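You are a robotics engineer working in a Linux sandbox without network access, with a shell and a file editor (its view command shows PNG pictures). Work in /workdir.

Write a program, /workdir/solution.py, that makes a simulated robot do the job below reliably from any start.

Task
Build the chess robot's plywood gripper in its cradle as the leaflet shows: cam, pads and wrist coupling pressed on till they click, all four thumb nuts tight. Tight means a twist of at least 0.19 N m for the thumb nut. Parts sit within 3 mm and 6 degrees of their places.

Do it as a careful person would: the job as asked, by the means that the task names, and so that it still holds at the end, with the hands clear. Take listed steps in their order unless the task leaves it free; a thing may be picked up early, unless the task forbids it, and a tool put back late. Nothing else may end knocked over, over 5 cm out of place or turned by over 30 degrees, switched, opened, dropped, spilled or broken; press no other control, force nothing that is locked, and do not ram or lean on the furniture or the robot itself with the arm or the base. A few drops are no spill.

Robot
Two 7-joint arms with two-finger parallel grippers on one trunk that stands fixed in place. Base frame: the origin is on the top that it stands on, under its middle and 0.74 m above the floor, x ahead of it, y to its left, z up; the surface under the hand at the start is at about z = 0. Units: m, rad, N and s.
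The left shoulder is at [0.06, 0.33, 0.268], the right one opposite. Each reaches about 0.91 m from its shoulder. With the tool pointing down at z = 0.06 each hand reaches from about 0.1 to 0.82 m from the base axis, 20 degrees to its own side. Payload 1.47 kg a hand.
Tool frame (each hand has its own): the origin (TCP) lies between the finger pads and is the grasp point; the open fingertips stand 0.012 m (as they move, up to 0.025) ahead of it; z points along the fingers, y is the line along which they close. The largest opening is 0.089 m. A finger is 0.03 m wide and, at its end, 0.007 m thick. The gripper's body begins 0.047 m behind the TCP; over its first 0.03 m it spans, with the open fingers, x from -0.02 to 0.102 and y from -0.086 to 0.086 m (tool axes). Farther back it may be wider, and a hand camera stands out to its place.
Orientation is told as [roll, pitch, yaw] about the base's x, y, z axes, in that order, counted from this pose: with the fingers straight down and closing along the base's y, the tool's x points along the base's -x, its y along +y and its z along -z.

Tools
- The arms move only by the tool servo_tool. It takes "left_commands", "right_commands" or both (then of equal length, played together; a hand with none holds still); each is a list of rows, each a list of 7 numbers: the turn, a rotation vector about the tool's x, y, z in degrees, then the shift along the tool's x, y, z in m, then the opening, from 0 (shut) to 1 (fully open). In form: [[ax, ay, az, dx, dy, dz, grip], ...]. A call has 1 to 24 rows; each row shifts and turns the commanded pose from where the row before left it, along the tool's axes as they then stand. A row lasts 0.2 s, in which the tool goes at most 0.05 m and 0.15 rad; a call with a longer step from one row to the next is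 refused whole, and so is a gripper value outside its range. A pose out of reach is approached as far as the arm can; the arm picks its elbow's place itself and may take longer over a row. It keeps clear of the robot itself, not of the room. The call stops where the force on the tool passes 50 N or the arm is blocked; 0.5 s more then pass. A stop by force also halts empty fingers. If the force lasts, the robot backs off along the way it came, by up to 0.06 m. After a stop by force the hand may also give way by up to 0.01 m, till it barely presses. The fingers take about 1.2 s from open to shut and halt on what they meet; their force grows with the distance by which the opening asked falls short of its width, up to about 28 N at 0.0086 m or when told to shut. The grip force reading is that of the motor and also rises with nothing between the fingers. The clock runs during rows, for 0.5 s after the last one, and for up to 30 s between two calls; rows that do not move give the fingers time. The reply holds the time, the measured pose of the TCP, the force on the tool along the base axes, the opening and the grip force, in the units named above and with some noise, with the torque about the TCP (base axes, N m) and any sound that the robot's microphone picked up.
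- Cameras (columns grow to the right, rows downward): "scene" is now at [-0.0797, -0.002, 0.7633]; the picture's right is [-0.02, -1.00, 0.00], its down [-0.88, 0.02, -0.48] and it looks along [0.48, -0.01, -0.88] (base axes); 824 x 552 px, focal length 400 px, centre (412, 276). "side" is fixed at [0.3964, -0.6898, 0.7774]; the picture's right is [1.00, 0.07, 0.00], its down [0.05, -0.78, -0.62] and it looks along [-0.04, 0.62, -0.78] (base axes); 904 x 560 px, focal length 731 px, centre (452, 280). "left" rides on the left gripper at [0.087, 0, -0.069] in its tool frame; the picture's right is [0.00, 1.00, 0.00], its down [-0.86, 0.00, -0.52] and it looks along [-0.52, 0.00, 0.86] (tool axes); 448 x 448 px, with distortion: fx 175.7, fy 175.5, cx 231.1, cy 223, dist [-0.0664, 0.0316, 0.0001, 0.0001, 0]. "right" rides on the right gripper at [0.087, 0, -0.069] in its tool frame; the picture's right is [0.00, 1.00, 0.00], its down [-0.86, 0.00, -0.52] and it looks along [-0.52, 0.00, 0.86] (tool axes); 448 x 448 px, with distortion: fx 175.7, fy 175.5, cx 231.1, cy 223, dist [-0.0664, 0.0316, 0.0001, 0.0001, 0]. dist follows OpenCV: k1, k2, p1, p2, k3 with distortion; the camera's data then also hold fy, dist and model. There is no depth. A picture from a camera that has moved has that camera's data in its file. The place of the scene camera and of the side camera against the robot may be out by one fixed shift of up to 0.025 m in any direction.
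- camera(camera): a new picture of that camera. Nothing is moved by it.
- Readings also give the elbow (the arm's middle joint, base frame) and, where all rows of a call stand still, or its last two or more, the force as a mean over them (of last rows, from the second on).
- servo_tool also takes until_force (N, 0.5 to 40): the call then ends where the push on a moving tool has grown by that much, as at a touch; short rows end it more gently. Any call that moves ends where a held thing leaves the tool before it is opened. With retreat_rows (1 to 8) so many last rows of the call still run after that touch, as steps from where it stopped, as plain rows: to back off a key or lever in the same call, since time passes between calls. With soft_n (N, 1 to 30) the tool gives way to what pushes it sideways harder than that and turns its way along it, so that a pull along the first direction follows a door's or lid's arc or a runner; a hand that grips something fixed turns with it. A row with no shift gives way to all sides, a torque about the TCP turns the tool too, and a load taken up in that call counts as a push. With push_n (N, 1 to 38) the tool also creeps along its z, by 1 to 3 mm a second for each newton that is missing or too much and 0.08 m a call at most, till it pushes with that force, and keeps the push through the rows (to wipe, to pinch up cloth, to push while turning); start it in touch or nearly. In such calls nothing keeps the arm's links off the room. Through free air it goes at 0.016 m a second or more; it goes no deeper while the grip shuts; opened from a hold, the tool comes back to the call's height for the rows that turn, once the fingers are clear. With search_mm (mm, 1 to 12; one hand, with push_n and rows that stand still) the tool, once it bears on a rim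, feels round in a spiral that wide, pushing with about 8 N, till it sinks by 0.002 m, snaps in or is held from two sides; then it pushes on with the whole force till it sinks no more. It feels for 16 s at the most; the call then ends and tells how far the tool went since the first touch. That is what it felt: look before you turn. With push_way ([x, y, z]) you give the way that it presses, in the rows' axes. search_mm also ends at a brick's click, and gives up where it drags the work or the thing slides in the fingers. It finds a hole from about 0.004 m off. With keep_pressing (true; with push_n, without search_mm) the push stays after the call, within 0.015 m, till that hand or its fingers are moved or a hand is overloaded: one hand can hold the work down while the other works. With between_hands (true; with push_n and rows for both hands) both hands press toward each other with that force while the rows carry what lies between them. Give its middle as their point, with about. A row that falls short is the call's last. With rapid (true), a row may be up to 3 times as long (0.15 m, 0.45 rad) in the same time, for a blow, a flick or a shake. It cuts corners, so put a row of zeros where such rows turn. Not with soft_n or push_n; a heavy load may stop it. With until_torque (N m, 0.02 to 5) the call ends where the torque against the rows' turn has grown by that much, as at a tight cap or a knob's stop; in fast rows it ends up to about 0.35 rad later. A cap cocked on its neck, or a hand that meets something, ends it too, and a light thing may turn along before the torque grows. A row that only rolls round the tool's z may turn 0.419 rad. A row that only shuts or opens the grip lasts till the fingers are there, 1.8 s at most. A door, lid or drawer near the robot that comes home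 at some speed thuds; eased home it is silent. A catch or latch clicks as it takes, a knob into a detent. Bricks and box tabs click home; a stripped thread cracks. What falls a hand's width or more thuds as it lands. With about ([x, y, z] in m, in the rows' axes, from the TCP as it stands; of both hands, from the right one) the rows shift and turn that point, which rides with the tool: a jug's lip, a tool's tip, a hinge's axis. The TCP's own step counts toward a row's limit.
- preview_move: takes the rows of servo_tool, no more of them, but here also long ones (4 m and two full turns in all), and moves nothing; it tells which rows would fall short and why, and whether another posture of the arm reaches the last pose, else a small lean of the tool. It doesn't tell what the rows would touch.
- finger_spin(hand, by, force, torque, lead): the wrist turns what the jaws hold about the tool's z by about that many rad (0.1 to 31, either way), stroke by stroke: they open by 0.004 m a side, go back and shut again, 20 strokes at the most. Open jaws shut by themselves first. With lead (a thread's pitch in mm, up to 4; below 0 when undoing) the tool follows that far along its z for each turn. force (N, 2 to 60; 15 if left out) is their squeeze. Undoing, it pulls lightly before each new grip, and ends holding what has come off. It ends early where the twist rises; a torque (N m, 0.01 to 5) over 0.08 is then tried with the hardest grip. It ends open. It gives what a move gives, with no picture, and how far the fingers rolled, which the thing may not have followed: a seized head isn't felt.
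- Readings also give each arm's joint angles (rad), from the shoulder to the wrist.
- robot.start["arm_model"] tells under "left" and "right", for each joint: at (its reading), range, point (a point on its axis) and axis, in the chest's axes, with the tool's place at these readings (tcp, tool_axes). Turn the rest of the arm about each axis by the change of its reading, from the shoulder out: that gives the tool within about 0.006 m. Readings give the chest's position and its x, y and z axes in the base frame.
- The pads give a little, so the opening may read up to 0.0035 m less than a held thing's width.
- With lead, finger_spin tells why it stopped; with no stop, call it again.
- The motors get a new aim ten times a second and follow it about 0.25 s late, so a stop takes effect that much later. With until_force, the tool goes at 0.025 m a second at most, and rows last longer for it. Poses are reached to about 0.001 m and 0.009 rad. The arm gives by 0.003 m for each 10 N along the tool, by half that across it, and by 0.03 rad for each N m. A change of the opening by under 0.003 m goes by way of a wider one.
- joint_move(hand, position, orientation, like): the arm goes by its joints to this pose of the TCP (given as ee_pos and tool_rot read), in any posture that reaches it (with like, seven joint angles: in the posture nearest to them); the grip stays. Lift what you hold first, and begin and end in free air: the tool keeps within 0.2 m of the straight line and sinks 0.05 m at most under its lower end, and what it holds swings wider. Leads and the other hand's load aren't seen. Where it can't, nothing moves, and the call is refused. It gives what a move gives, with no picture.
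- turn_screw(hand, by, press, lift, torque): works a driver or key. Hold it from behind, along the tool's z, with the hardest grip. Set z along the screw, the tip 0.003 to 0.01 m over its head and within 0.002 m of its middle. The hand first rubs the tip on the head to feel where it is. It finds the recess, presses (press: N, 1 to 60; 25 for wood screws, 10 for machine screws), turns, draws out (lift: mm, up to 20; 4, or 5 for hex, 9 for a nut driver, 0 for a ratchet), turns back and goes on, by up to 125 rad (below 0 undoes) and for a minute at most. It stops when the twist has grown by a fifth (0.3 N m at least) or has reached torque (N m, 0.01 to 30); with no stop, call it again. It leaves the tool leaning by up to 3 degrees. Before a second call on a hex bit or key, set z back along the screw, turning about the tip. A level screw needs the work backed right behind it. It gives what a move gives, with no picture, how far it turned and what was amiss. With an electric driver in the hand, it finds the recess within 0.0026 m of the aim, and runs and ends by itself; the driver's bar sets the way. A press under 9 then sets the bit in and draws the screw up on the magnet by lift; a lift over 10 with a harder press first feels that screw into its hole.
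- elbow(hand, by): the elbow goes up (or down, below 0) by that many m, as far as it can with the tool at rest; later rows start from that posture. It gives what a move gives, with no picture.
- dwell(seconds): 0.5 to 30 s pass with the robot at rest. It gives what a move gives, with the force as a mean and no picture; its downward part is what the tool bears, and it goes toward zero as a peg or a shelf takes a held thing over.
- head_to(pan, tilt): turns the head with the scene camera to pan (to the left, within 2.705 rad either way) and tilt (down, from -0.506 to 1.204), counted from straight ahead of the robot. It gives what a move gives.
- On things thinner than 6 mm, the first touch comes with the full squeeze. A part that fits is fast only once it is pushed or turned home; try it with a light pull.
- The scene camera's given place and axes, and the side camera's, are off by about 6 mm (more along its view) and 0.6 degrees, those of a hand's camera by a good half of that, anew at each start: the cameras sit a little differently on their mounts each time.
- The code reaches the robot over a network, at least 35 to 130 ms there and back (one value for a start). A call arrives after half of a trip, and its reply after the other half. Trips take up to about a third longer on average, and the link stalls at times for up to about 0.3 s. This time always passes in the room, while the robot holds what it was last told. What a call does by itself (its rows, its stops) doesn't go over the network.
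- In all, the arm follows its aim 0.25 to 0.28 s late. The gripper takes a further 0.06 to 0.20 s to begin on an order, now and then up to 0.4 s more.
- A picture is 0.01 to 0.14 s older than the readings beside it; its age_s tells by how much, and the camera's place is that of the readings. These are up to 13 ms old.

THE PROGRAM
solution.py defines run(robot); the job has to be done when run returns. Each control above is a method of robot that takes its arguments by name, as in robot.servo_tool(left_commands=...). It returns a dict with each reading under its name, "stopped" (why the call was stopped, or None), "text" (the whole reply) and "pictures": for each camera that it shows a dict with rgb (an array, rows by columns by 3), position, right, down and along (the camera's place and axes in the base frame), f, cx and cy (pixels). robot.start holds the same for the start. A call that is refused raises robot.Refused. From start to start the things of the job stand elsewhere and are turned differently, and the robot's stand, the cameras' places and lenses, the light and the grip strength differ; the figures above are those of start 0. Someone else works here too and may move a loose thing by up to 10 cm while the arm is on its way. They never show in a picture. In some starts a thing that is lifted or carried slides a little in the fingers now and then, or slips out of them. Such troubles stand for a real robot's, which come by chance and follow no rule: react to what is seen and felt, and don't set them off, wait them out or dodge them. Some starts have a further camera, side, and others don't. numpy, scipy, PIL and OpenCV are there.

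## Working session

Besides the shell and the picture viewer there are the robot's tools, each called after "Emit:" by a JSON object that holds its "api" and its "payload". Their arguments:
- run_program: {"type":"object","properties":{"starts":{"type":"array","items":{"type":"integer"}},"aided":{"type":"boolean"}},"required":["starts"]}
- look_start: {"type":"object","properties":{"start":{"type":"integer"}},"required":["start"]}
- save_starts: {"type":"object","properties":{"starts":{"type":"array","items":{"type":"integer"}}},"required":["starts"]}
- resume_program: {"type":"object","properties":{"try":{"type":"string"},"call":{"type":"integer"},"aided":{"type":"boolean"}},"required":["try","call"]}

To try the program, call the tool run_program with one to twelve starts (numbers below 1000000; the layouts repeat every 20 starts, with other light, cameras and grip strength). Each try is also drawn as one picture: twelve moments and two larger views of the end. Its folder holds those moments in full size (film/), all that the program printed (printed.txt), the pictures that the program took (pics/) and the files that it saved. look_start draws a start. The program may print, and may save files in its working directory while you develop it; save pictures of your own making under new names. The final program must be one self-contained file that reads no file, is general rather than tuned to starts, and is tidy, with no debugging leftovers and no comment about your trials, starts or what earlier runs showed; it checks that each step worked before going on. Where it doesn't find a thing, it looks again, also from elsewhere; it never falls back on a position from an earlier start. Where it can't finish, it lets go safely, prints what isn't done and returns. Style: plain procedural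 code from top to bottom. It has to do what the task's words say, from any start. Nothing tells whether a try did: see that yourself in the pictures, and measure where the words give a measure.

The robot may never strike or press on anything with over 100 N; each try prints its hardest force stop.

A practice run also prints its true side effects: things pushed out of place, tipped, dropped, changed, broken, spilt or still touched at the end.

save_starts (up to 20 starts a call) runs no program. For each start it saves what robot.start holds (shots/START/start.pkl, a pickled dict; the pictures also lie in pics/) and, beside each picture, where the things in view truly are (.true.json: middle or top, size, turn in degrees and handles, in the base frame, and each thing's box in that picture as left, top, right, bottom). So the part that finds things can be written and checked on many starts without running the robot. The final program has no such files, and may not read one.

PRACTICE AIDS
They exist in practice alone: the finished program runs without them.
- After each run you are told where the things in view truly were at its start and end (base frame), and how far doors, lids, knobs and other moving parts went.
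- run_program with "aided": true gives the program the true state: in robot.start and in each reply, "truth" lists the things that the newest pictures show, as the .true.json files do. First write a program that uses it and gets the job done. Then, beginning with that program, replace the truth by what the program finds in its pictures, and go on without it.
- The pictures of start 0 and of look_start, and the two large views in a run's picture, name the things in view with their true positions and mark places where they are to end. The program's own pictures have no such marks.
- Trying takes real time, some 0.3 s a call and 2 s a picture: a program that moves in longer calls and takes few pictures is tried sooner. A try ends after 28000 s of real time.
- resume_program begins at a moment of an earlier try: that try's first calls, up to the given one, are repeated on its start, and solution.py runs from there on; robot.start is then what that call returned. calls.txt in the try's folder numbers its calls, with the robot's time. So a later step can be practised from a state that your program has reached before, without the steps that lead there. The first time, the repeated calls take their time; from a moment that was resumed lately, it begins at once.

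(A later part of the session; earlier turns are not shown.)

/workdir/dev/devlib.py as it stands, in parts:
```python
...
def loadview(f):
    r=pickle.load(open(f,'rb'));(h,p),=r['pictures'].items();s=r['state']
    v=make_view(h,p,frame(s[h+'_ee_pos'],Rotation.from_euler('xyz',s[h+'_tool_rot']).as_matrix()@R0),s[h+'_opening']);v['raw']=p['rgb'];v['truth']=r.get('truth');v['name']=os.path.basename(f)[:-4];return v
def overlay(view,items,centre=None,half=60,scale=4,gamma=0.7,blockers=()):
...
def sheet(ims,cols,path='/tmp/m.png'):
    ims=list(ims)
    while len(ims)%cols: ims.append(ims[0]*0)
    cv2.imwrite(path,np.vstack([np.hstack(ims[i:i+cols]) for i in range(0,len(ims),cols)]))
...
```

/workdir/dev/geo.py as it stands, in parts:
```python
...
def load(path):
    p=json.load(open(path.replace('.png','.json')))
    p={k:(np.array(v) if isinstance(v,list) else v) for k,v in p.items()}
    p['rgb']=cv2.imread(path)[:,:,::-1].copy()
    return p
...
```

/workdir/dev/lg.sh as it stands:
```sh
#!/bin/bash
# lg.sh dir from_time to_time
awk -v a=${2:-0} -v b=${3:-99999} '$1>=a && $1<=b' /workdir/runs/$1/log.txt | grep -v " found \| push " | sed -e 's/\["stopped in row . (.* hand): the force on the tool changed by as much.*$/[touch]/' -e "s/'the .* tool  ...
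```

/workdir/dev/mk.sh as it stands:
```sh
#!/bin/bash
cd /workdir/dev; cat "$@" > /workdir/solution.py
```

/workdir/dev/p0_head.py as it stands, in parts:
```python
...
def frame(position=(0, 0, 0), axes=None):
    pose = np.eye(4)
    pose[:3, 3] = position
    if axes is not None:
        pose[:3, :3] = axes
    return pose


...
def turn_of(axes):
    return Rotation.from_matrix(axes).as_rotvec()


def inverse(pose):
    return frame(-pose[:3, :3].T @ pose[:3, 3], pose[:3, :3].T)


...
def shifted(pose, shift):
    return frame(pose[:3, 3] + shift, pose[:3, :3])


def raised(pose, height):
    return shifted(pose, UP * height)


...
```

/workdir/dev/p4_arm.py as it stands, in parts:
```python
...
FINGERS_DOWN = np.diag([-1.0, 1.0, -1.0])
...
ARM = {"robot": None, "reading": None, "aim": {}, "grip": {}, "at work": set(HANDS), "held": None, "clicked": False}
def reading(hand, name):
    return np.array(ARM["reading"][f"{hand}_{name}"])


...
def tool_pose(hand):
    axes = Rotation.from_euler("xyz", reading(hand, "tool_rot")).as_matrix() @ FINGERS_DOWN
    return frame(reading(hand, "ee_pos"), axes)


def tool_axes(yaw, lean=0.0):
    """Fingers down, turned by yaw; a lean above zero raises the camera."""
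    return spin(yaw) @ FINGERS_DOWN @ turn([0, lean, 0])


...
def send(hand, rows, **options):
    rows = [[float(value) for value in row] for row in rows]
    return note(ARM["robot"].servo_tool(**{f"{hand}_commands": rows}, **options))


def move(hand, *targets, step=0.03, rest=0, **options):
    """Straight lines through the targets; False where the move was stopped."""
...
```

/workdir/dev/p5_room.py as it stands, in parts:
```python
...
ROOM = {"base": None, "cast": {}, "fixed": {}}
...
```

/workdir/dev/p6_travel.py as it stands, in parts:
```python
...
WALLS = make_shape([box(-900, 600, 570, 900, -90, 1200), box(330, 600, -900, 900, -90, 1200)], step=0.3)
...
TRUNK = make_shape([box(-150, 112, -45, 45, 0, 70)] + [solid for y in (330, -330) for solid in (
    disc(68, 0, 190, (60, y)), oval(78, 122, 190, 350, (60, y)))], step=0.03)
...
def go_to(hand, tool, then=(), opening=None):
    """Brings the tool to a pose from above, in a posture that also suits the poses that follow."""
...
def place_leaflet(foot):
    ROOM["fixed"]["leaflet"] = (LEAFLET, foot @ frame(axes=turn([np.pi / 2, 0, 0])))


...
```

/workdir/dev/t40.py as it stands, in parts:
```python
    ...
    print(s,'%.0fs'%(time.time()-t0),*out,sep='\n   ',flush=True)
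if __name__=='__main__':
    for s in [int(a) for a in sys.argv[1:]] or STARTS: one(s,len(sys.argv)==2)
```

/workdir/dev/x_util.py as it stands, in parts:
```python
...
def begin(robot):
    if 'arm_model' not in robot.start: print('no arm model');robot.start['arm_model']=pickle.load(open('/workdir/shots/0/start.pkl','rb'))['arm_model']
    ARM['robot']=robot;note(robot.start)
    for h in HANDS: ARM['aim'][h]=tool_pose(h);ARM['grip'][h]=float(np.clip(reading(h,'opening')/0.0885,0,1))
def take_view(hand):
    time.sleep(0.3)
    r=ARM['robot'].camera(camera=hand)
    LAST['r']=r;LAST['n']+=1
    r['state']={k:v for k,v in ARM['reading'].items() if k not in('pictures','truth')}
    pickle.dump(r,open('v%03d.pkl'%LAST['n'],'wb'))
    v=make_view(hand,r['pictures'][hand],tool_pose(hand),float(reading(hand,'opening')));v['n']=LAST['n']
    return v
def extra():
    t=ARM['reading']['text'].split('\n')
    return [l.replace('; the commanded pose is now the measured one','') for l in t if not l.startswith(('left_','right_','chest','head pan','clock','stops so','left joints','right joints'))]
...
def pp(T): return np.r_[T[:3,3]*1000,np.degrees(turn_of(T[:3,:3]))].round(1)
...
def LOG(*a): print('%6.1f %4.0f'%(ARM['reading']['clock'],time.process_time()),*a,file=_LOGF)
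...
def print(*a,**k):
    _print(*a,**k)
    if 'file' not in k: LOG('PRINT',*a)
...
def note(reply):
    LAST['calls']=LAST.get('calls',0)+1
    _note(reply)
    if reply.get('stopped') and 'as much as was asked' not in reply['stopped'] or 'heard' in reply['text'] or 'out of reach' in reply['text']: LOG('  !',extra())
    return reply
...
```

```bash
cd /workdir/dev; ./lg.sh 027_start27 1250 9999 150| grep -v "in tool\|closed" | cut -c1-130 | head -60; echo; ./lg.sh 027_start27 0 700 200| grep "PRINT\|====\|!\|closed\|resettle" | grep -v sank | cut -c1-140; echo;  ./lg.sh 027_start28 0 9999 150 | grep -B9 -A3 PRINT | cut -c1-130
```

```text
1253.2 167 refit pad [0.5 -1.4 0 0. 0 0. ] 0.17 0.34 154
1260.0 167 refit pad [0.5 0 -0.5 0 0.6 0 ] 0.48 0.51 155
1260.0 167 refit left finger [0 0 0 0 0 -0.] 0.24 0.24 155
1262.0 167 touched [0.1 0.2 -3.3 -0.1 0.1 -0.2] []
1263.2 167 pressed [-0.1 -0.1 -11. 0 0. -0.2]
1264.3 167 pressed [-0.2 -0.4 -11.1 -0.2 0.1 -0.2]
1265.5 167 pressed [-0.3 -0.5 -11.2 -0.2 0.1 -0.2]
1267.1 168 refit pad [0.5 -0.1 -0.4 0.1 0.4 0 ] 0.65 0.71 156
1267.1 168 refit left finger [0. 0 0 0. 0 0.1] 0.24 0.26 156
1268.9 168 touched [0.9 0.7 -11.7 0.2 -0.1 0.2] []
1270.1 168 pressed [0.8 0.6 -11.7 0.2 -0.1 0.2]
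1271.2 168 pressed [0.7 0.5 -11.7 0.1 -0.1 0.2]
1272.4 168 pressed [0.6 0.3 -11.7 0.1 -0.1 0.2]
1273.8 168 refit pad [0.5 -0.1 -0.3 0 0.6 0 ] 0.67 0.73 157
1273.8 168 refit left finger [0 0 0. 0 0 -1.4] 0.23 0.23 157
1275.6 168 touched [0.3 1. -10.7 0.3 -0.2 0.1] []
1276.8 168 pressed [0.2 0.6 -11.7 0.3 -0.2 0.1]
1277.9 168 pressed [0.2 0.4 -11.7 0.3 -0.2 0.1]
1279.1 168 pressed [0. 0.2 -11.8 0.2 -0.2 0.2]
1280.4 168 refit pad [0.5 -0.1 -0.3 -0.1 0.8 0 ] 0.57 0.66 158
1280.4 168 refit left finger [0. 0 0 0. 0 0.1] 0.25 0.25 158
1282.3 168 touched [0.3 1.9 -11.2 -0.1 0.2 -0.4] []
1283.4 168 pressed [0.3 1.9 -11.5 -0.1 0.1 -0.4]
1284.6 168 pressed [0.2 1.9 -11.5 0 0.1 -0.4]
1285.8 168 pressed [0.1 1.8 -11.6 0 0.1 -0.4]
1287.1 168 PRINT Trying again, as the pad does not go on.
1297.3 168 set down [0.1 0.2 -14.9 0 -0.2 0.2] [touch]
1330.5 169 look round pad left [0.3704 0.1152 0.03 ] [159, 160, 161, 162, 163]
1330.5 171 fit pad left part [368.8 112.8 14. 0 0 0.1] tool [368.8 112.8 41.9 -0.2 180. 0 ] seat tool [302.4 -0.9 88. -90.1 155.8 
1343.4 171 refit pad [-0.4 0.2 0 0 0 0.2] 0.76 0.84 164
1346.6 171 PRINT Trying again, as the fingers met something beside the pad.
1372.8 172 look round pad left [0.3683 0.113 0.021 ] [165, 166, 167, 168, 169]
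1372.8 174 fit pad left part [368.7 112.8 13.3 0 0 0.1] tool [368.7 112.8 41.3 -0.2 180. 0 ] seat tool [302.4 -0.9 88. -90.1 155.8
1385.2 174 refit pad [0.3 0 0 0 0 0.2] 0.82 0.87 170
1388.3 174 PRINT Trying again, as the fingers met something beside the pad.
1414.9 175 look round pad left [0.3691 0.1128 0.0203] [171, 172, 173, 174, 175]
1414.9 176 fit pad left part [368.9 112.7 14. 0 0 0.1] tool [368.9 112.7 41.9 -0.2 180. 0 ] seat tool [302.4 -0.9 88. -90.1 155.8 
1427.6 177 refit pad [-0.6 0 0 0 0 0.1] 0.74 0.86 176
1430.7 177 PRINT Trying again, as the fingers met something beside the pad.
1457.0 177 look round pad left [0.3683 0.1127 0.021 ] [177, 178, 179, 180, 181]
1457.0 179 fit pad left part [368.7 112.9 14. 0 0 0.1] tool [368.7 112.9 41.9 -0.2 180. 0 ] seat tool [302.4 -0.9 88. -90.1 155.8 
1469.7 179 refit pad [-0.4 -0.1 0 0 0 -0.1] 0.84 0.9 182
1472.8 179 PRINT Trying again, as the fingers met something beside the pad.
1499.1 180 look round pad left [0.3684 0.1128 0.021 ] [183, 184, 185, 186, 187]
1499.1 182 fit pad left part [368.9 112.9 14. 0 0 0.1] tool [368.9 112.9 41.9 -0.2 180. 0 ] seat tool [302.4 -0.9 88. -90.1 155.8 
1511.2 182 refit pad [-0.2 -0.3 0 0 0 0.1] 0.82 0.87 188
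1514.4 182 PRINT Trying again, as the fingers met something beside the pad.
1541.0 182 look round pad left [0.3686 0.1126 0.021 ] [189, 190, 191, 192, 193]
1541.0 184 fit pad left part [368.8 112.7 14. 0 0 0.1] tool [368.8 112.7 41.9 -0.2 180. 0 ] seat tool [302.4 -0.9 88. -90.1 155.8 
1553.7 184 refit pad [-0.4 0 0 0 0 0.1] 0.81 0.88 194
1557.0 184 PRINT Trying again, as the fingers met something beside the pad.
1583.2 185 look round pad left [0.3684 0.1128 0.021 ] [195, 196, 197, 198, 199]
1583.2 192 fit pad left part [368.9 112.8 14. 0 0 0.1] tool [368.9 112.8 41.9 -0.2 180. 0 ] seat tool [302.4 -0.9 88. -90.1 155.8 
1600.5 192 refit pad [-0.5 -0.1 0 0 0 -0.2] 0.8 0.88 200
1605.2 192 refit pad [0.1 -1.6 0 0. 0 0 ] 0.21 0.45 201
1611.9 192 refit pad [0.6 0 -0.5 0 0.9 0 ] 0.47 0.53 202
1611.9 192 refit left finger [0. 0 0. 0 0 -0.6] 0.22 0.22 202
1614.0 192 touched [0.2 -0.7 -3.4 0.1 -0.1 -0.1] []
1615.2 192 pressed [-0.1 -1. -11. 0.2 0 -0.2]
1616.4 192 pressed [-0.3 -1.2 -11.1 0.1 0 -0.1]

 175.1 58 resettle pad left part [339.7 -95.4 14. 0 0 0.1] tool [339.7 -95.4 39.9 -0.1 180. 0 ] in tool [0 0 26. 0 180. 0.] place [329.9 255
 219.2 58 closed 0.0178 0.018000000000000002 [-1.1 -0.8 0.6 -0.1 -0.1 0.1]
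 258.1 60 ==== step 1 servo calls 185
 258.1 62 resettle servo left part [541.7 231.4 0 0. 0 107.9] tool [550.2 234.1 25.2 28. -177.8 0 ] in tool [9. 0 25.2 -127.3 -127.3 0 ] pla
 276.2 62 closed 0.0398 0.04 [-0.6 0.3 -0.7 0 0.1 0 ]
 330.6 68 closed 0.0197 0.02 [0. -0.4 -0.5 -0.2 0 0.1]
 351.7 68 ==== step 2 cam calls 238
 378.8 69 closed 0.0278 0.028 [0.1 0.6 0 0 -0.1 0 ]
 393.8 69 ==== step 3 bush calls 265
 407.1 70 closed 0.0183 0.02 [-1.8 0.4 -0.6 0 0.1 0 ]
 421.1 71 ==== step 4 bush calls 284
 421.1 120 resettle bush right part [290. 348. 14. 0 0 0.1] tool [286.4 348. 45.5 -178.2 -0.1 -25. ] in tool [-5.2 0 31.3 -178.2 0 -25.1] pl
 465.5 120 closed 0.0192 0.02 [-1.3 -0.9 -1.3 -0.2 0 -0.1]
 678.5 135 closed 0.0182 0.02 [-0.7 -1.4 -0.9 -0.1 0.2 0 ]
 696.8 135 ==== step 5 left finger calls 467

 291.9 91 searched [0.8 0.2 3.7 -0.7 -0.9 3. ]
 292.8 91 refit servo [-0.3 -0.3 -0.1 0.3 2. -0.8] 0.35 0.45 47
 294.3 91 touched [0.1 0.1 9. -0.1 -0.1 0.4] [touch]
 303.9 91 ! [went [-0.0022, 0.0008, -0.0052]', sank]
 303.9 91 searched [-0.4 1.6 2.8 -0.6 -2.5 4.1]
 304.9 91 refit servo [-0.6 -0.3 -0.3 -0.1 1.4 -1.3] 0.37 0.4 48
 306.3 91 touched [-0.3 0.4 9.6 0 -1. 1.4] [touch]
 314.8 91 ! [went [-0.0007, 0.0027, -0.0062]', sank]
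 314.8 91 searched [1.4 1.4 3. -0.3 -1.9 4.2]
 315.7 91 PRINT Trying again, as the servo does not go on.
 324.8 92 set down [0.4 -0.2 -1.2 -0.1 -0.1 0.2] [touch]
 355.5 93 look round servo left [0.4125 0.2156 0.03 ] [49, 50, 51, 52, 53]
 355.5 99 fit servo left part [414.3 214.9 14. 0 0 130.3] tool [419.5 208.8 50. -163.3 75.7 0 ] seat tool [444.1 -24.1 58. 0 180. 
--
 428.7 101 refit cam [0.2 -0.8 -0.5 0.7 0.5 0.3] 0.34 0.68 62
 428.7 101 truth [('oval cam', [440.0, -23.0, 56.0], 92.0, 0)] seat [442.1 -24.1 48. 0 0 0 ]
 428.7 101 ==== step 3 bush calls 279
 428.7 102 fit bush left part [423.5 345.3 13. 1.2 0.4 -151. ] tool [422.9 344.9 54. 24.9 177.6 1. ] seat tool [402.1 -0.2 63. 23.
 439.9 102 refit bush [0.5 -0.3 0 0. 0 -0.1] 0.66 0.72 63
 444.6 102 closed 0.0195 0.02 [1. -0.2 -0.4 0 -0.1 0 ]
 444.6 102 refit bush [0.3 0.1 0 0 0 0.2] 0.45 0.48 64
 444.6 102 in tool [-0.6 0.6 -0.3 -0.1 0 0.2]
 453.5 102 ! ['heard: thud', 'stopped (left hand): the held thing left the tool']
 453.5 102 PRINT Trying again, as the left arm was stopped on its way: stopped (left hand): the held thing left the tool; the comm
 477.8 104 look round bush left [0.4111 0.0184 0.03 ] [65, 66, 67, 68, 69]
 477.8 106 fit bush left part [430.2 62.1 12.5 0 0 0 ] tool [430.2 62.1 53.5 0 180. 0 ] seat tool [402.1 -0.2 63. 23.5 178.5 0 ] 0
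 490.8 106 refit bush [-0.2 -0.2 0 0 0 0.3] 0.75 0.77 70
--
1106.7 216 refit spacer [1. -0.4 0 0. 0 -0.2] 0.43 0.73 132
1111.5 216 closed 0.014 0.014 [0.3 -0.2 0.6 0.2 -0.1 -0.1]
1119.4 216 set down [-0.4 -0.2 0.2 0.2 0 -0.2] [touch]
1156.8 217 look round spacer right [0.3926 -0.3042 0.03 ] [133, 134, 135, 136, 137]
1156.8 220 fit spacer right part [392.2 -305.2 14. 0 0 0 ] tool [392.2 -305.2 78.4 0 180. 0 ] seat tool [377.2 -69.2 86.4 -23.5 17
1166.4 220 refit spacer [0.4 -0.5 0 0 0. 0.2] 0.65 0.78 138
1170.9 220 closed 0.0132 0.014 [0.4 -0.1 0 -0.1 0 0.2]
1170.9 220 refit spacer [1.3 -1.2 0 0. 0 -0.2] 0.26 0.41 139
1170.9 220 in tool [1.6 -1.1 0 -0.1 0 0. ]
1172.2 220 PRINT Trying again, as the spacer has slipped out.
1173.1 220 ! ['stopped in row 1 (right hand): the held thing left the tool']
1202.6 221 look round spacer right [0.3938 -0.3072 0.03 ] [140, 141, 142, 143, 144]
1202.6 224 resettle spacer right part [392.5 -297. 21.1 -76.8 -27. -27.7] tool [391.3 -270.9 42.9 115.8 121.3 -16.3] in tool [-19.
```

```bash
cd /workdir/dev; python - <<'EOF'
import pickle
for n in [120,121,125,127,129,130,131,136,138,141,142,147,153]:
    r=pickle.load(open(f'/workdir/runs/027_start27/v{n:03d}.pkl','rb'))
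    print(n,[(t['name'][-6:],t['centre'],t['yaw'],t['tilt']) for t in r['truth'] if 'pad' in t['name'] or 'finger' in t['name']])
EOF
./lg.sh 027_start27 465 680 200 | cut -c1-170 | head -30; ls /workdir/runs/027_start27 | grep -v pkl | head -20; head -c 600 /workdir/runs/027_start27/calls.txt
```

```text
120 [('finger', [0.377, 0.004, 0.061], -94.0, 0), ('finger', [0.377, -0.048, 0.061], -91.0, 0), ('ip pad', [0.19, 0.231, 0.007], 113.0, 180), ('ip pad', [0.331, 0.255, 0.021], 12.0, 0)]
121 [('finger', [0.377, 0.004, 0.061], -94.0, 0), ('finger', [0.377, -0.048, 0.061], -91.0, 0), ('ip pad', [0.19, 0.231, 0.007], 113.0, 180), ('ip pad', [0.331, 0.255, 0.021], 12.0, 0)]
125 [('finger', [0.377, 0.004, 0.061], -94.0, 0), ('finger', [0.377, -0.048, 0.061], -91.0, 0), ('ip pad', [0.19, 0.231, 0.007], 113.0, 180), ('ip pad', [0.331, 0.255, 0.021], 12.0, 0)]
127 [('finger', [0.377, 0.004, 0.061], -94.0, 0), ('finger', [0.377, -0.048, 0.061], -91.0, 0), ('ip pad', [0.303, 0.0, 0.086], 173.0, 179), ('ip pad', [0.331, 0.255, 0.021], 12.0, 0)]
129 [('finger', [0.377, 0.007, 0.06], -100.0, 0), ('finger', [0.376, -0.048, 0.061], -93.0, 0), ('ip pad', [0.297, 0.002, 0.075], 174.0, 180), ('ip pad', [0.331, 0.255, 0.021], 12.0, 0)]
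130 [('finger', [0.377, 0.007, 0.061], -100.0, 0), ('finger', [0.376, -0.047, 0.061], -95.0, 0), ('ip pad', [0.297, 0.002, 0.074], 174.0, 179), ('ip pad', [0.331, 0.255, 0.021], 12.0, 0)]
131 [('finger', [0.376, 0.005, 0.061], -95.0, 0), ('finger', [0.376, -0.047, 0.061], -95.0, 0), ('ip pad', [0.271, -0.206, 0.021], 112.0, 180), ('ip pad', [0.331, 0.255, 0.021], 12.0, 0)]
136 [('finger', [0.376, 0.005, 0.061], -95.0, 0), ('finger', [0.376, -0.047, 0.061], -95.0, 0), ('ip pad', [0.271, -0.206, 0.021], 112.0, 180), ('ip pad', [0.331, 0.255, 0.021], 12.0, 0)]
138 [('finger', [0.376, 0.005, 0.061], -95.0, 0), ('finger', [0.376, -0.047, 0.061], -95.0, 0), ('ip pad', [0.302, 0.001, 0.085], 83.0, 179), ('ip pad', [0.331, 0.255, 0.021], 12.0, 0)]
141 [('finger', [0.378, 0.004, 0.061], -95.0, 0), ('finger', [0.377, -0.047, 0.061], -95.0, 0), ('ip pad', [0.305, 0.009, 0.076], 84.0, 179), ('ip pad', [0.331, 0.255, 0.021], 12.0, 0)]
142 [('finger', [0.389, 0.106, 0.03], -166.0, 3), ('finger', [0.376, -0.047, 0.061], -94.0, 0), ('ip pad', [0.371, 0.177, 0.04], 2.0, 169), ('ip pad', [0.331, 0.255, 0.021], 12.0, 0)]
147 [('finger', [0.389, 0.106, 0.03], -166.0, 3), ('finger', [0.376, -0.047, 0.061], -94.0, 0), ('ip pad', [0.371, 0.177, 0.04], 2.0, 169), ('ip pad', [0.331, 0.255, 0.021], 12.0, 0)]
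153 [('finger', [0.389, 0.106, 0.03], -166.0, 3), ('finger', [0.376, -0.047, 0.061], -94.0, 0), ('ip pad', [0.371, 0.177, 0.04], 2.0, 169), ('ip pad', [0.294, 0.099, 0.021], -68.0, 180)]
 465.5 120 closed 0.0192 0.02 [-1.3 -0.9 -1.3 -0.2 0 -0.1]
 479.3 120 set down [-0.1 0.1 -0.8 0.1 -0.1 0.3] [touch]
 523.2 121 look round bush left [0.271 -0.2248 0.03 ] [62, 63, 64, 65, 66]
 644.4 135 fit bush left part [268.4 -225.3 12.9 -0.2 -0.6 -34.2] tool [268.1 -225. 53.9 6.5 179.4 -0.6] seat tool [400.4 -48.7 63. -23.6 178.4 0 ] 0.016
 673.8 135 refit bush [0. -0.6 0 0 0 -0.1] 0.6 0.68 93
 678.5 135 closed 0.0182 0.02 [-0.7 -1.4 -0.9 -0.1 0.2 0 ]
 678.5 135 refit bush [-0.4 0.3 0 0. 0 0 ] 0.3 0.33 94
 678.5 135 in tool [-1.5 1.2 -0.9 0.1 -0.2 0 ]
calls.txt
film
film.png
log.txt
pics
printed.txt
solution.py
state_01.pk
state_02.pk
state_03.pk
state_04.pk
state_05.pk
state_06.pk
state_07.pk
state_08.pk
state_09.pk
1 2.2 s joint_move
2 6.9 s joint_move
3 8.1 s joint_move
4 9.9 s joint_move
5 11.8 s joint_move
6 12.9 s joint_move
7 13.2 s camera
8 15.5 s joint_move
9 15.9 s camera
10 18.2 s joint_move
11 18.6 s camera
12 23.9 s joint_move
13 24.8 s servo_tool
14 25.2 s camera
15 26.0 s servo_tool
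16 27.6 s joint_move
17 28.6 s servo_tool
18 28.9 s camera
19 29.7 s servo_tool
20 32.2 s joint_move
21 33.2 s servo_tool
22 33.5 s camera
23 34.4 s servo_tool
24 36.2 s joint_move
25 37.1 s servo_tool
26 37.5 s camera
27 38.3 s servo_tool
28 39.6 s joint_move
29 40.7 s servo_tool
30 41.0 s camera
31 41.9 s servo
```

```bash
cd /workdir/dev; cat > t42.py <<'EOF'
from devlib import *
def crop(d,n,p,half=22,scale=7):
    v=loadview(f'/workdir/runs/{d}/v{n:03d}.pkl');a=overlay(v,[],centre=p,half=half,scale=scale)
    cv2.putText(a,str(n),(3,15),0,0.5,(255,255,255),1);return a
if __name__=='__main__':
    d='027_start27'
    ims=[crop(d,n,[.271,-.206,.021]) for n in (131,133,136,137)]+[crop(d,n,[.369,.113,.021]) for n in (159,161,164,201)]
    ims+=[crop('027_start0',n,[.372,.178,.021]) for n in (86,88,91,92)]
    sheet(ims,4)
    r=pickle.load(open(f'/workdir/runs/{d}/v164.pkl','rb'));print([(t['name'][-6:],t['centre'],t['yaw'],t['tilt']) for t in r['truth'] if 'pad' in t['name'] or 'finger' in t['name']])
EOF
python t42.py
```

```text
[('finger', [0.39, 0.105, 0.03], -166.0, 3), ('finger', [0.376, -0.047, 0.061], -94.0, 0), ('ip pad', [0.372, 0.176, 0.033], 2.0, 177), ('ip pad', [0.37, 0.114, 0.021], -155.0, 180)]
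```

View /tmp/m.png

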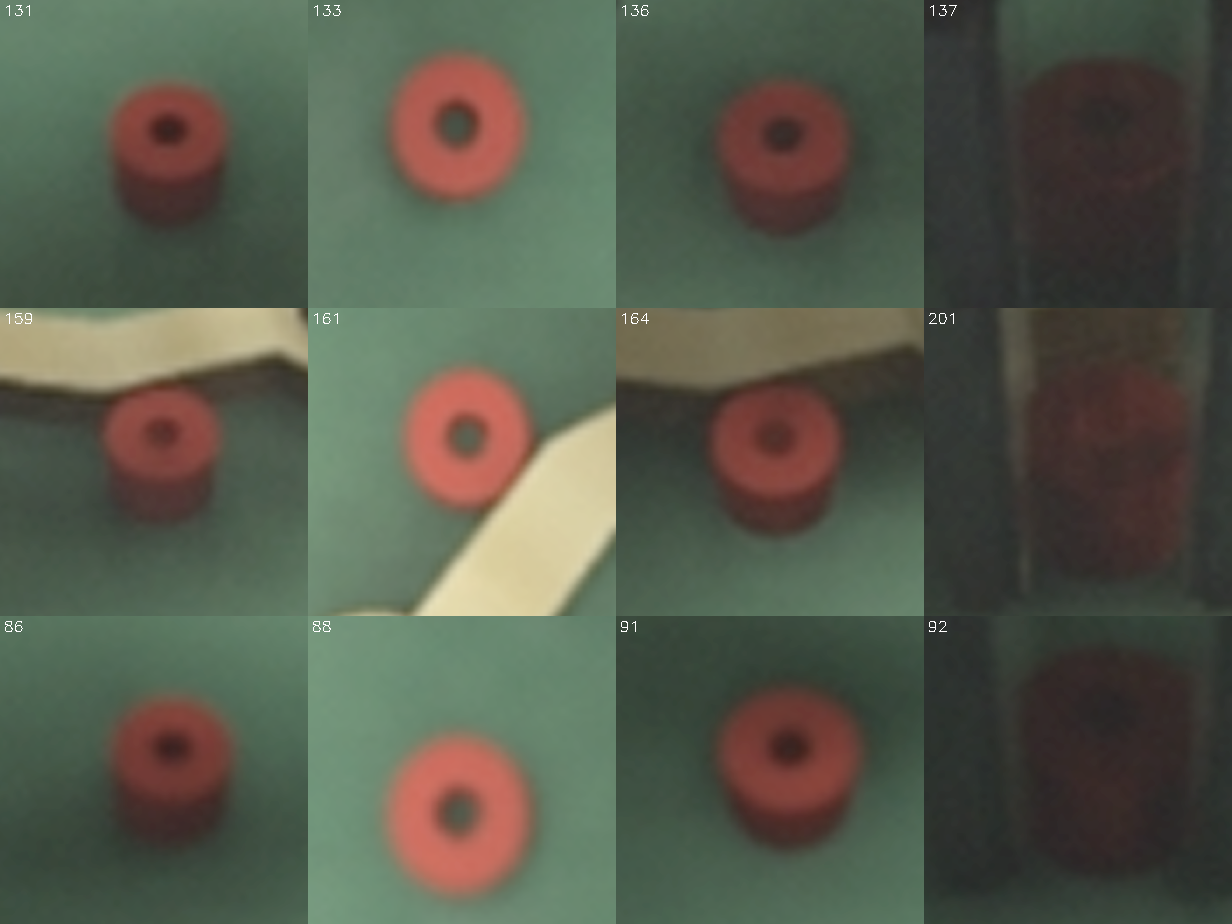

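```bash
cd /workdir/dev; python - <<'EOF'
import pickle,glob
last=None
for f in sorted(glob.glob('/workdir/runs/027_start28/v*.pkl'))[60:]:
    r=pickle.load(open(f,'rb'))
    s=[(t['name'][-6:],t['centre'],t['tilt']) for t in r['truth'] if 'pad' in t['name']]
    if s!=last and len(s)==2: print(f[-7:-4],s);last=s
print([(t['name'],t['tilt']) for t in r['truth']])
EOF
./lg.sh 027_start28 0 9999 150 | awk '/==== step 9/{p=1} /==== step 11/{p=0} p' | cut -c1-120; ./lg.sh 027_start28 200 296 150; grep -o '"[a-z_]*":' /workdir/shots/0/pics/000_scene.true.json | sort | uniq -c
```

```text
061 [('ip pad', [0.517, 0.264, 0.021], 0), ('ip pad', [0.21, 0.097, 0.008], 90)]
102 [('ip pad', [0.517, 0.264, 0.021], 1), ('ip pad', [0.21, 0.097, 0.008], 90)]
103 [('ip pad', [0.303, 0.0, 0.086], 1), ('ip pad', [0.21, 0.097, 0.008], 90)]
104 [('ip pad', [0.303, 0.0, 0.068], 0), ('ip pad', [0.21, 0.097, 0.008], 90)]
111 [('ip pad', [0.303, 0.0, 0.068], 0), ('ip pad', [0.394, -0.305, 0.021], 0)]
117 [('ip pad', [0.303, 0.0, 0.068], 0), ('ip pad', [0.394, -0.305, 0.022], 1)]
118 [('ip pad', [0.303, 0.0, 0.068], 0), ('ip pad', [0.301, -0.046, 0.084], 0)]
119 [('ip pad', [0.303, 0.0, 0.068], 0), ('ip pad', [0.302, -0.046, 0.068], 0)]
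123 [('ip pad', [0.304, 0.001, 0.068], 0), ('ip pad', [0.302, -0.044, 0.068], 0)]
131 [('ip pad', [0.303, -0.002, 0.068], 0), ('ip pad', [0.302, -0.046, 0.068], 0)]
162 [('ip pad', [0.303, -0.003, 0.068], 0), ('ip pad', [0.303, -0.047, 0.068], 0)]
166 [('ip pad', [0.303, -0.002, 0.068], 0), ('ip pad', [0.303, -0.046, 0.068], 0)]
180 [('ip pad', [0.303, -0.001, 0.068], 0), ('ip pad', [0.302, -0.045, 0.068], 0)]
189 [('ip pad', [0.303, -0.002, 0.068], 0), ('ip pad', [0.302, -0.046, 0.068], 0)]
[('servo motor', 0), ('pivot bush', 0), ('plywood finger', 0), ('collar', 0), ('pivot bush', 0), ('plywood finger', 0), ('collar', 0), ('spacer', 0), ('spacer', 0), ('spacer', 0), ('spacer', 0), ('cover plate', 0), ('oval cam', 0), ('grip pad', 0), ('grip pad', 0), ('thumb nut', 0)]
 780.2 135 ==== step 9 pad calls 469
 780.2 137 fit pad left part [518.5 263.9 13. 1.6 -0.5 -146.3] tool [517.9 263.9 41. -29. 176.4 -0.4] seat tool [304.1 -
 799.5 137 refit pad [0.5 -0.3 0 0. 0 -0.1] 0.78 0.9 101
 804.0 137 closed 0.0166 0.018000000000000002 [0.5 0.2 -0.8 0.1 -0.1 -0.2]
 804.0 137 refit pad [-0.6 0.5 0 0 0 0. ] 0.4 0.6 102
 804.0 137 in tool [-1. 0.8 -0.8 -0.2 0 -0.2]
 812.4 138 refit pad [-0.2 0.1 0.1 -0.2 -0.3 0 ] 0.45 0.48 103
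 812.4 138 refit left finger [-0.1 0 0 0 0 -1.5] 0.17 0.61 103
 814.1 138 touched [-0.2 0.2 8.6 -0.1 0.1 0.1] [touch]
 816.2 138 ! [went [0.0001, -0.0002, -0.0005]', 'heard: snap', sank]
 816.2 138 searched [-0.3 0.4 -0.8 0 0.6 0.1]
 819.7 138 refit pad [0.1 0.3 -0.2 -0.3 0.1 0 ] 0.67 0.74 104
 819.7 138 truth [('grip pad', [303.0, 0.0, 68.0], 172.0, 0), ('grip pad', [210.0, 97.0, 8.0], -70.0, 90)] seat [304.1 -
 819.7 138 ==== step 10 pad calls 494
 863.4 139 look round pad right [0.2106 0.0969 0.02 ] [105, 106, 107, 108, 109]
 863.4 142 resettle pad right part [204. 94.6 8.9 57.5 85.1 85.1] tool [197. 91.8 26.9 -34.2 176.7 -0.1] in tool [-7.5 0
 878.1 142 closed 0.0168 0.018000000000000002 [-0.6 -0.1 0.5 0.1 0.1 0.1]
 890.4 143 set down [3.7 -0.5 -0.5 -0.3 -0.4 0 ] [touch]
 923.9 144 look round pad right [0.3919 -0.3046 0.0268] [111, 112, 113, 114, 115]
 923.9 146 fit pad right part [394.5 -304.8 14.1 0 0 0 ] tool [394.5 -304.8 42. 23.5 178.5 0 ] seat tool [304.1 -48.2 88
 933.4 146 refit pad [0.7 -0.6 0 0. 0 -0.1] 0.62 0.93 116
 937.9 146 closed 0.0177 0.018000000000000002 [0.3 0.2 0.4 0.1 0 0.2]
 937.9 146 refit pad [1.4 -1.8 0 0. 0 0 ] 0.15 0.48 117
 937.9 146 in tool [1.6 -2.1 0.4 0.1 0 0.2]
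 944.1 146 refit pad [-0.1 0.1 0.3 0.3 0.5 0 ] 0.48 0.5 118
 944.1 146 refit right finger [0. 0 0. 0 0. 0.] 0.55 0.56 118
 946.2 147 ! ['heard: snap', "stopped in row 2 (right hand): the force on the tool changed by as much as was asked; the 
 946.2 147 touched [-0.2 -0.4 1. 0 -0.2 -0.2] ['heard: snap', "stopped in row 2 (right hand): the force on the tool chan
 949.5 147 refit pad [0. 0.5 -1.5 -0.5 -0.1 0 ] 0.38 0.83 119
 949.5 147 truth [('grip pad', [303.0, 0.0, 68.0], 172.0, 0), ('grip pad', [302.0, -46.0, 68.0], -101.0, 0)] seat [304.1
 209.2 85 refit spacer [-0.5 -0.1 0 0. 0 0. ] 0.71 0.78 37
 213.9 85 closed 0.0136 0.014 [0.3 0.5 -0.6 -0.1 0 -0.2]
 222.9 85 set down [0.1 0 -0.4 0.1 0 0. ] [touch]
 250.4 86 look round spacer left [0.3719 0.1757 0.03 ] [38, 39, 40, 41, 42]
 250.4 90 ==== step 1 servo calls 184
 250.4 91 fit servo left part [506.5 397.5 0 0 0 33.6] tool [499.8 393. 36. -52.1 172.3 0 ] seat tool [444.1 -24.1 58. 0 180. 0 ] 0.016
 265.7 91 refit servo [-0.9 -0.4 0 0 0 -0.6] 0.48 0.63 43
 270.2 91 closed 0.0197 0.02 [-0.5 -0.9 -0.3 -0.1 -0.2 0.2]
 270.2 91 refit servo [0.3 -0.9 0 0. 0 4.5] 0.3 0.46 44
 270.2 91 in tool [-0.4 0 -0.3 -0.1 0.2 4.7]
 276.8 91 refit servo [-0.2 0.2 -0.4 -0.8 2.1 1. ] 0.3 0.4 45
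 278.2 91 touched [0. 0.2 9.9 0.2 -0.3 -0.1] [touch]
 286.4 91 ! [went [-0.0014, -0.0003, -0.0065]', sank]
 286.4 91 searched [1.1 -0.1 3. 0.2 -2. 4.2]
 287.4 91 refit servo [-0.4 -0.4 -0.5 -0.1 1. -1. ] 0.37 0.41 46
 288.9 91 touched [1.3 -0.1 9.5 0.2 -0.2 0.2] [touch]
 291.9 91 ! [went [-0.0011, 0.0001, -0.0057]', sank]
 291.9 91 searched [0.8 0.2 3.7 -0.7 -0.9 3. ]
 292.8 91 refit servo [-0.3 -0.3 -0.1 0.3 2. -0.8] 0.35 0.45 47
 294.3 91 touched [0.1 0.1 9. -0.1 -0.1 0.4] [touch]
     16 "box":
     16 "centre":
     16 "foot_top_z":
     16 "name":
     16 "size":
      1 "things":
     16 "tilt":
      1 "time_s":
     16 "yaw":
```

```bash
cd /workdir/dev
cat > e11.py <<'EOF'
def run(robot):
    begin(robot)
    out=[]
    def rd(h,tag,pic=False):
        e=(tool_pose(h)[:3,3]-ARM['aim'][h][:3,3])*1000
        a=np.degrees(turn_of(tool_pose(h)[:3,:3]@ARM['aim'][h][:3,:3].T))
        s=''
        if pic:
            v=take_view(h);s=pp(inverse(tool_pose(h))@v['told'])[:3]
        LOG(h,tag,e.round(2),a.round(2),s);return e
    ROOM["fixed"].update(trunk=(TRUNK, frame()), walls=(WALLS, frame([0.42, -0.02, 0])))
    place_leaflet(frame([0.55, 0, 0]))
    for h,yaw in (('right',0),('right',1.0),('left',0)):
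        P=frame([0.40,0.0,0.17],tool_axes(yaw))
        go_to(h,raised(P,0.1));rd(h,'joint')
        move(h,P,rest=1);rd(h,'down',True)
        for i in range(2): move(h,rest=1);rd(h,'still')
        for i in range(5):
            e=tool_pose(h)[:3,3]-P[:3,3];ARM['aim'][h]=shifted(P,e*[1,1,0]);move(h,P);rd(h,'corr')
        for i in range(4): move(h,raised(ARM['aim'][h],-0.004),until_force=4);rd(h,'4mm guarded')
        for i in range(3): move(h,raised(ARM['aim'][h],-0.004),step=0.002);rd(h,'4mm plain')
        move(h,P);rd(h,'up')
        send(h,[[0,0,0,0,0,0,ARM['grip'][h]]]*2,push_n=4);rd(h,'push4');LOG(extra())
        move(h,rest=1);rd(h,'still')
        move(h,raised(ARM['aim'][h],0.01));rd(h,'up10')
        go_to(h,raised(P,0.1));rd(h,'joint')
        for i in range(4):
            move(h,P,rest=1);rd(h,'down');move(h,raised(P,0.05),rest=1);rd(h,'up')
        for i in range(3):
            angles = Rotation.from_matrix(P[:3, :3] @ FINGERS_DOWN).as_euler("xyz")
            note(robot.joint_move(hand=h,position=P[:3,3].tolist(),orientation=angles.tolist(),like=reading(h,'joint angles').tolist()));ARM['aim'][h]=P;rd(h,'joint P')
            move(h,raised(P,-0.01),until_force=4);rd(h,'10 guarded')
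EOF
./mk.sh p[0-9]*.py x_util.py e11.py
```

```text
(no output)
```

Emit:
{"api": "run_program", "payload": {"starts": [0], "aided": true}}

```text
start 0: the program ran to its end; ended at 134 s after 124 calls; force stops 0; side effects: none; picture: runs/028_start0/film.png
truly, at the start (base frame, m): servo motor middle [0.177, 0.181, 0.017], turned -5.0 degrees; pivot bush middle [0.325, 0.248, 0.033], turned 126.0 degrees; plywood finger middle [0.289, 0.14, 0.026], turned 160.0 degrees; collar middle [0.253, -0.046, 0.019], turned -85.0 degrees; pivot bush middle [0.455, 0.165, 0.033], turned -146.0 degrees; plywood finger middle [0.243, 0.318, 0.026], turned -174.0 degrees; collar middle [0.379, 0.325, 0.019], turned 1.0 degrees; spacer middle [0.516, -0.103, 0.039], turned 42.0 degrees; spacer middle [0.196, -0.26, 0.006], turned -96.0 degrees; spacer middle [0.334, -0.295, 0.039], turned 91.0 degrees; spacer middle [0.204, -0.084, 0.025], turned -119.0 degrees; cover plate middle [0.416, -0.181, 0.026], turned -179.0 degrees; oval cam middle [0.39, 0.254, 0.02], turned -80.0 degrees; grip pad middle [0.448, 0.072, 0.021], turned -114.0 degrees; grip pad middle [0.321, -0.117, 0.021], turned 136.0 degrees; thumb nut middle [0.474, -0.379, 0.021], turned -131.0 degrees
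truly, at the end (base frame, m): servo motor middle [0.177, 0.181, 0.017], turned -5.0 degrees; pivot bush middle [0.325, 0.248, 0.033], turned 126.0 degrees; plywood finger middle [0.289, 0.14, 0.026], turned 160.0 degrees; collar middle [0.253, -0.046, 0.019], turned -85.0 degrees; pivot bush middle [0.455, 0.165, 0.033], turned -146.0 degrees; plywood finger middle [0.243, 0.318, 0.026], turned -174.0 degrees; collar middle [0.379, 0.325, 0.019], turned 1.0 degrees; spacer middle [0.516, -0.103, 0.039], turned 42.0 degrees; spacer middle [0.196, -0.26, 0.006], turned -96.0 degrees; spacer middle [0.334, -0.295, 0.039], turned 91.0 degrees; spacer middle [0.204, -0.084, 0.025], turned -119.0 degrees; cover plate middle [0.416, -0.181, 0.026], turned -179.0 degrees; oval cam middle [0.39, 0.254, 0.02], turned -80.0 degrees; grip pad middle [0.448, 0.072, 0.021], turned -114.0 degrees; grip pad middle [0.321, -0.117, 0.021], turned 136.0 degrees; thumb nut middle [0.474, -0.379, 0.021], turned -131.0 degrees
LIKE MISSED right [-0.1358 -0.017   0.9     1.9308  0.0145  1.2214  2.901 ] [ 0.679 -0.012  0.091  1.934  0.003  1.218  2.908]
LIKE MISSED right [-0.1358 -0.017   0.9     1.9308  0.0145  1.2214  2.901 ] [ 0.661 -0.014  0.108  1.936  0.003  1.215  2.906]
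```

```bash
cd /workdir/dev; ./lg.sh 028_start0 | cut -d' ' -f2,4- | cut -c1-150
```

```text
10.8 right joint [0. 0.7 -0.5] [-0.11 0.11 0 ] 
12.3 right down [0.3 -0.3 -1.2] [-0.11 0.11 0 ] [85.8 -0.1 -69.1]
13.4 right still [0.6 -0.4 -0.9] [-0.11 0.11 0 ] 
14.2 right still [0.6 -0.4 -1. ] [-0.11 0.11 0 ] 
15.0 right corr [-0.3 0.9 -0.6] [-0.11 0.11 0 ] 
15.7 right corr [-0.4 -0.2 -0.6] [-0.11 0.11 0 ] 
16.5 right corr [-0.4 -0.1 -0.6] [-0.11 0.11 0 ] 
17.2 right corr [0.8 -0.1 0.3] [-0.11 0.11 0 ] 
18.0 right corr [-0.3 0.1 -0.3] [-0.11 0.11 0 ] 
18.8 right 4mm guarded [-0.4 -1.1 -0.8] [-0.11 0.11 0 ] 
19.5 right 4mm guarded [-0.9 -0.6 -1.5] [-0.11 0.11 0 ] 
20.3 right 4mm guarded [-1.2 0 -0.8] [-0.11 0.11 0 ] 
21.0 right 4mm guarded [-0.6 0.3 -1.1] [-0.11 0.11 0 ] 
22.2 right 4mm plain [-0.8 0.4 -0.2] [-0.11 0.11 0 ] 
23.4 right 4mm plain [-0.5 0.2 0.1] [-0.11 0.11 0 ] 
24.5 right 4mm plain [-0.6 -0.7 -0.4] [-0.11 0.11 0 ] 
25.3 right up [-1. 0 -0.8] [0. 0 0.] 
26.2 right push4 [-0.9 0.3 -4.6] [-0.11 0.11 0 ] 
26.2 []
27.0 right still [-0.8 0.3 -4.2] [-0.11 0.11 0 ] 
27.8 right up10 [-1.8 0.1 -3.7] [0. 0 0.] 
29.5 right joint [0.1 0.1 0.5] [0. 0 0.] 
31.1 right down [0.9 -0.1 1.5] [-0.11 0.11 0 ] 
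32.2 right up [0.3 0.8 0.4] [0. 0.11 0 ] 
33.4 right down [0.1 0.2 -0.8] [-0.11 0.11 0 ] 
34.6 right up [0.4 -0.9 -0.2] [-0.11 0.11 0 ] 
35.7 right down [0.5 -1.4 -0.4] [-0.11 0.11 0 ] 
36.9 right up [1.3 -0.3 1. ] [0. 0.11 0 ] 
38.0 right down [1.2 -0.6 1.5] [-0.11 0.11 0 ] 
39.2 right up [2.3 -1.1 1.6] [0. 0 0.] 
40.1 right joint P [0.5 -0.2 -0.1] [-0.11 0.11 0 ] 
41.1 right 10 guarded [-0.6 0.8 -0.2] [-0.11 0.11 0 ] 
41.9 right joint P [0. 0.4 0 ] [0. 0 0.] 
42.8 right 10 guarded [-1.5 -0.4 -0.4] [-0.11 0.11 0 ] 
43.6 right joint P [0.2 -0.3 0.2] [0. 0 0.] 
44.6 right 10 guarded [0. 0.2 0.2] [-0.11 0.11 0 ] 
52.3 PRINT LIKE MISSED right [-0.1358 -0.017 0.9 1.9308 0.0145 1.2214 2.901 ] [0.679 -0.012 0.091 1.934 0.003 1.218 2.908]
52.3 right joint [-0.4 -0.1 -0.3] [0.16 0.03 0.23] 
53.9 right down [-1.4 1.3 0.8] [0.16 0.03 0.23] [86.3 -0.5 -69. ]
55.0 right still [-1.3 1.3 1.1] [0.16 0.03 0.23] 
55.8 right still [-1.3 1.3 1.1] [0.16 0.03 0.23] 
56.5 right corr [1. -0.1 1.2] [0.16 0.03 0.23] 
57.3 right corr [-0.3 -0.8 1. ] [0.16 0.03 0.23] 
58.0 right corr [-0.2 0.2 -0.2] [0.16 0.03 0.23] 
58.8 right corr [-0.2 0.1 -0.1] [0.16 0.03 0.23] 
59.6 right corr [0.9 0.1 0.1] [0.16 0.03 0.23] 
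60.3 right 4mm guarded [1.1 -0.9 -0.5] [0.16 0.03 0.23] 
61.1 right 4mm guarded [1.1 -1. 0.4] [0.16 0.03 0.23] 
61.9 right 4mm guarded [1.5 -0.4 0.3] [0.16 0.03 0.23] 
62.6 right 4mm guarded [0.7 -0.8 0.4] [0.16 0.03 0.23] 
63.8 right 4mm plain [0.5 0.2 0.8] [0.16 0.03 0.23] 
64.9 right 4mm plain [0.7 -0.8 0.6] [0.16 0.03 0.23] 
66.1 right 4mm plain [0.4 -1.1 0.7] [0.16 0.03 0.23] 
66.8 right up [1.1 0 1.2] [0.21 0 0.23] 
67.8 right push4 [1.5 0 -2.6] [0.16 0.03 0.23] 
67.8 []
68.6 right still [1.5 0.1 -2.2] [0.16 0.03 0.23] 
69.3 right up10 [0.8 0.8 -3.2] [0.16 0.03 0.23] 
71.8 PRINT LIKE MISSED right [-0.1358 -0.017 0.9 1.9308 0.0145 1.2214 2.901 ] [0.661 -0.014 0.108 1.936 0.003 1.215 2.906]
71.8 right joint [-0.2 0.2 0 ] [0.24 -0.15 0.17] 
73.3 right down [-1.1 -0.8 2.1] [0.25 -0.03 0.17] 
74.5 right up [-0.8 -1.1 1.7] [0.24 -0.15 0.17] 
75.6 right down [-1.1 -0.6 -0.6] [0.25 -0.03 0.17] 
76.8 right up [-2.9 0.7 -0.5] [0.24 -0.15 0.17] 
78.0 right down [-2.6 0.5 0 ] [0.25 -0.03 0.17] 
79.1 right up [-2.2 0.1 0.9] [0.24 -0.15 0.17] 
80.3 right down [-0.2 0.3 1. ] [0.25 -0.03 0.17] 
81.4 right up [-0.8 -0.3 1. ] [0.24 -0.15 0.17] 
82.3 right joint P [-0.4 -0.2 -0.5] [0.16 0.03 0.23] 
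83.3 right 10 guarded [-0.2 -0.1 0.4] [0.25 -0.03 0.23] 
84.1 right joint P [-0.1 0 0.1] [0.24 -0.15 0.17] 
85.1 right 10 guarded [0. 0 0.4] [0.21 0 0.17] 
85.8 right joint P [-0.3 -0.2 0.1] [0.24 -0.15 0.17] 
86.8 right 10 guarded [-0.3 -0.1 -0.5] [0.21 0 0.17] 
100.1 left joint [-0.2 0.1 -0.4] [-0.11 0.11 -0.17] 
101.7 left down [0.7 0.4 1. ] [-0.17 0.11 0 ] [85.9 0.5 -69. ]
102.8 left still [0.6 0.5 0.8] [-0.17 0.11 0 ] 
103.6 left still [0.7 0.5 0.8] [-0.17 0.11 0 ] 
104.3 left corr [-0.5 -1.1 0.5] [-0.17 0.11 0 ] 
105.1 left corr [0.8 0.2 0.5] [-0.17 0.11 0 ] 
105.9 left corr [-0.3 0.3 0.6] [-0.17 0.11 0 ] 
106.6 left corr [-0.4 0.2 -0.5] [-0.17 0.11 0 ] 
107.4 left corr [-0.4 0.2 -0.5] [-0.17 0.11 0 ] 
108.1 left 4mm guarded [-0.3 0 -0.2] [-0.11 0.11 0 ] 
108.9 left 4mm guarded [0. -0.5 -0.5] [-0.17 0.11 0 ] 
109.7 left 4mm guarded [-0.1 -0.5 0.3] [-0.17 0.11 0 ] 
110.4 left 4mm guarded [-0.8 0.4 0.3] [-0.17 0.11 0 ] 
111.6 left 4mm plain [0.6 -1. 0.3] [-0.17 0 0. ] 
112.7 left 4mm plain [-0.1 0.1 0.9] [-0.17 0.11 0 ] 
113.9 left 4mm plain [-0.4 -0.1 0.6] [-0.11 0.11 0 ] 
114.8 left up [-0.7 0.1 1.3] [-0.17 0 0. ] 
115.8 left push4 [-0.5 0 -2.2] [-0.17 0.11 0 ] 
115.8 []
116.5 left still [-0.5 0.1 -2.3] [-0.17 0.11 0 ] 
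117.3 left up10 [-0.6 0.7 -2.2] [-0.17 0 0. ] 
119.0 left joint [-0.1 0.1 0.2] [-0.17 0 0. ] 
120.6 left down [-1. 0.9 0.5] [-0.17 0.11 0 ] 
121.7 left up [-0.7 -1.7 0.1] [-0.17 0 0. ] 
122.9 left down [0.4 -1. -0.2] [-0.17 0.11 0 ] 
124.0 left up [0.1 -0.6 -0.7] [-0.17 0 0. ] 
125.2 left down [-0.5 -0.6 -0.8] [-0.17 0.11 0 ] 
126.4 left up [-0.9 -0.5 -0.4] [-0.17 0 0. ] 
127.5 left down [-0.8 1.1 -0.4] [-0.11 0.11 0 ] 
128.7 left up [-0.7 0.9 -0.2] [-0.17 0 0. ] 
129.6 left joint P [0.2 0 0 ] [-0.11 0.17 0 ] 
130.6 left 10 guarded [0. 0.4 -0.1] [-0.17 0.11 0 ] 
131.4 left joint P [-0.2 0.2 0 ] [-0.17 0 0. ] 
132.4 left 10 guarded [0.2 0 0. ] [-0.17 0.11 0 ] 
133.2 left joint P [0. 0.4 0 ] [-0.17 0 0. ] 
134.1 left 10 guarded [0.2 -0.1 -0.2] [-0.17 0.11 0 ] 
```

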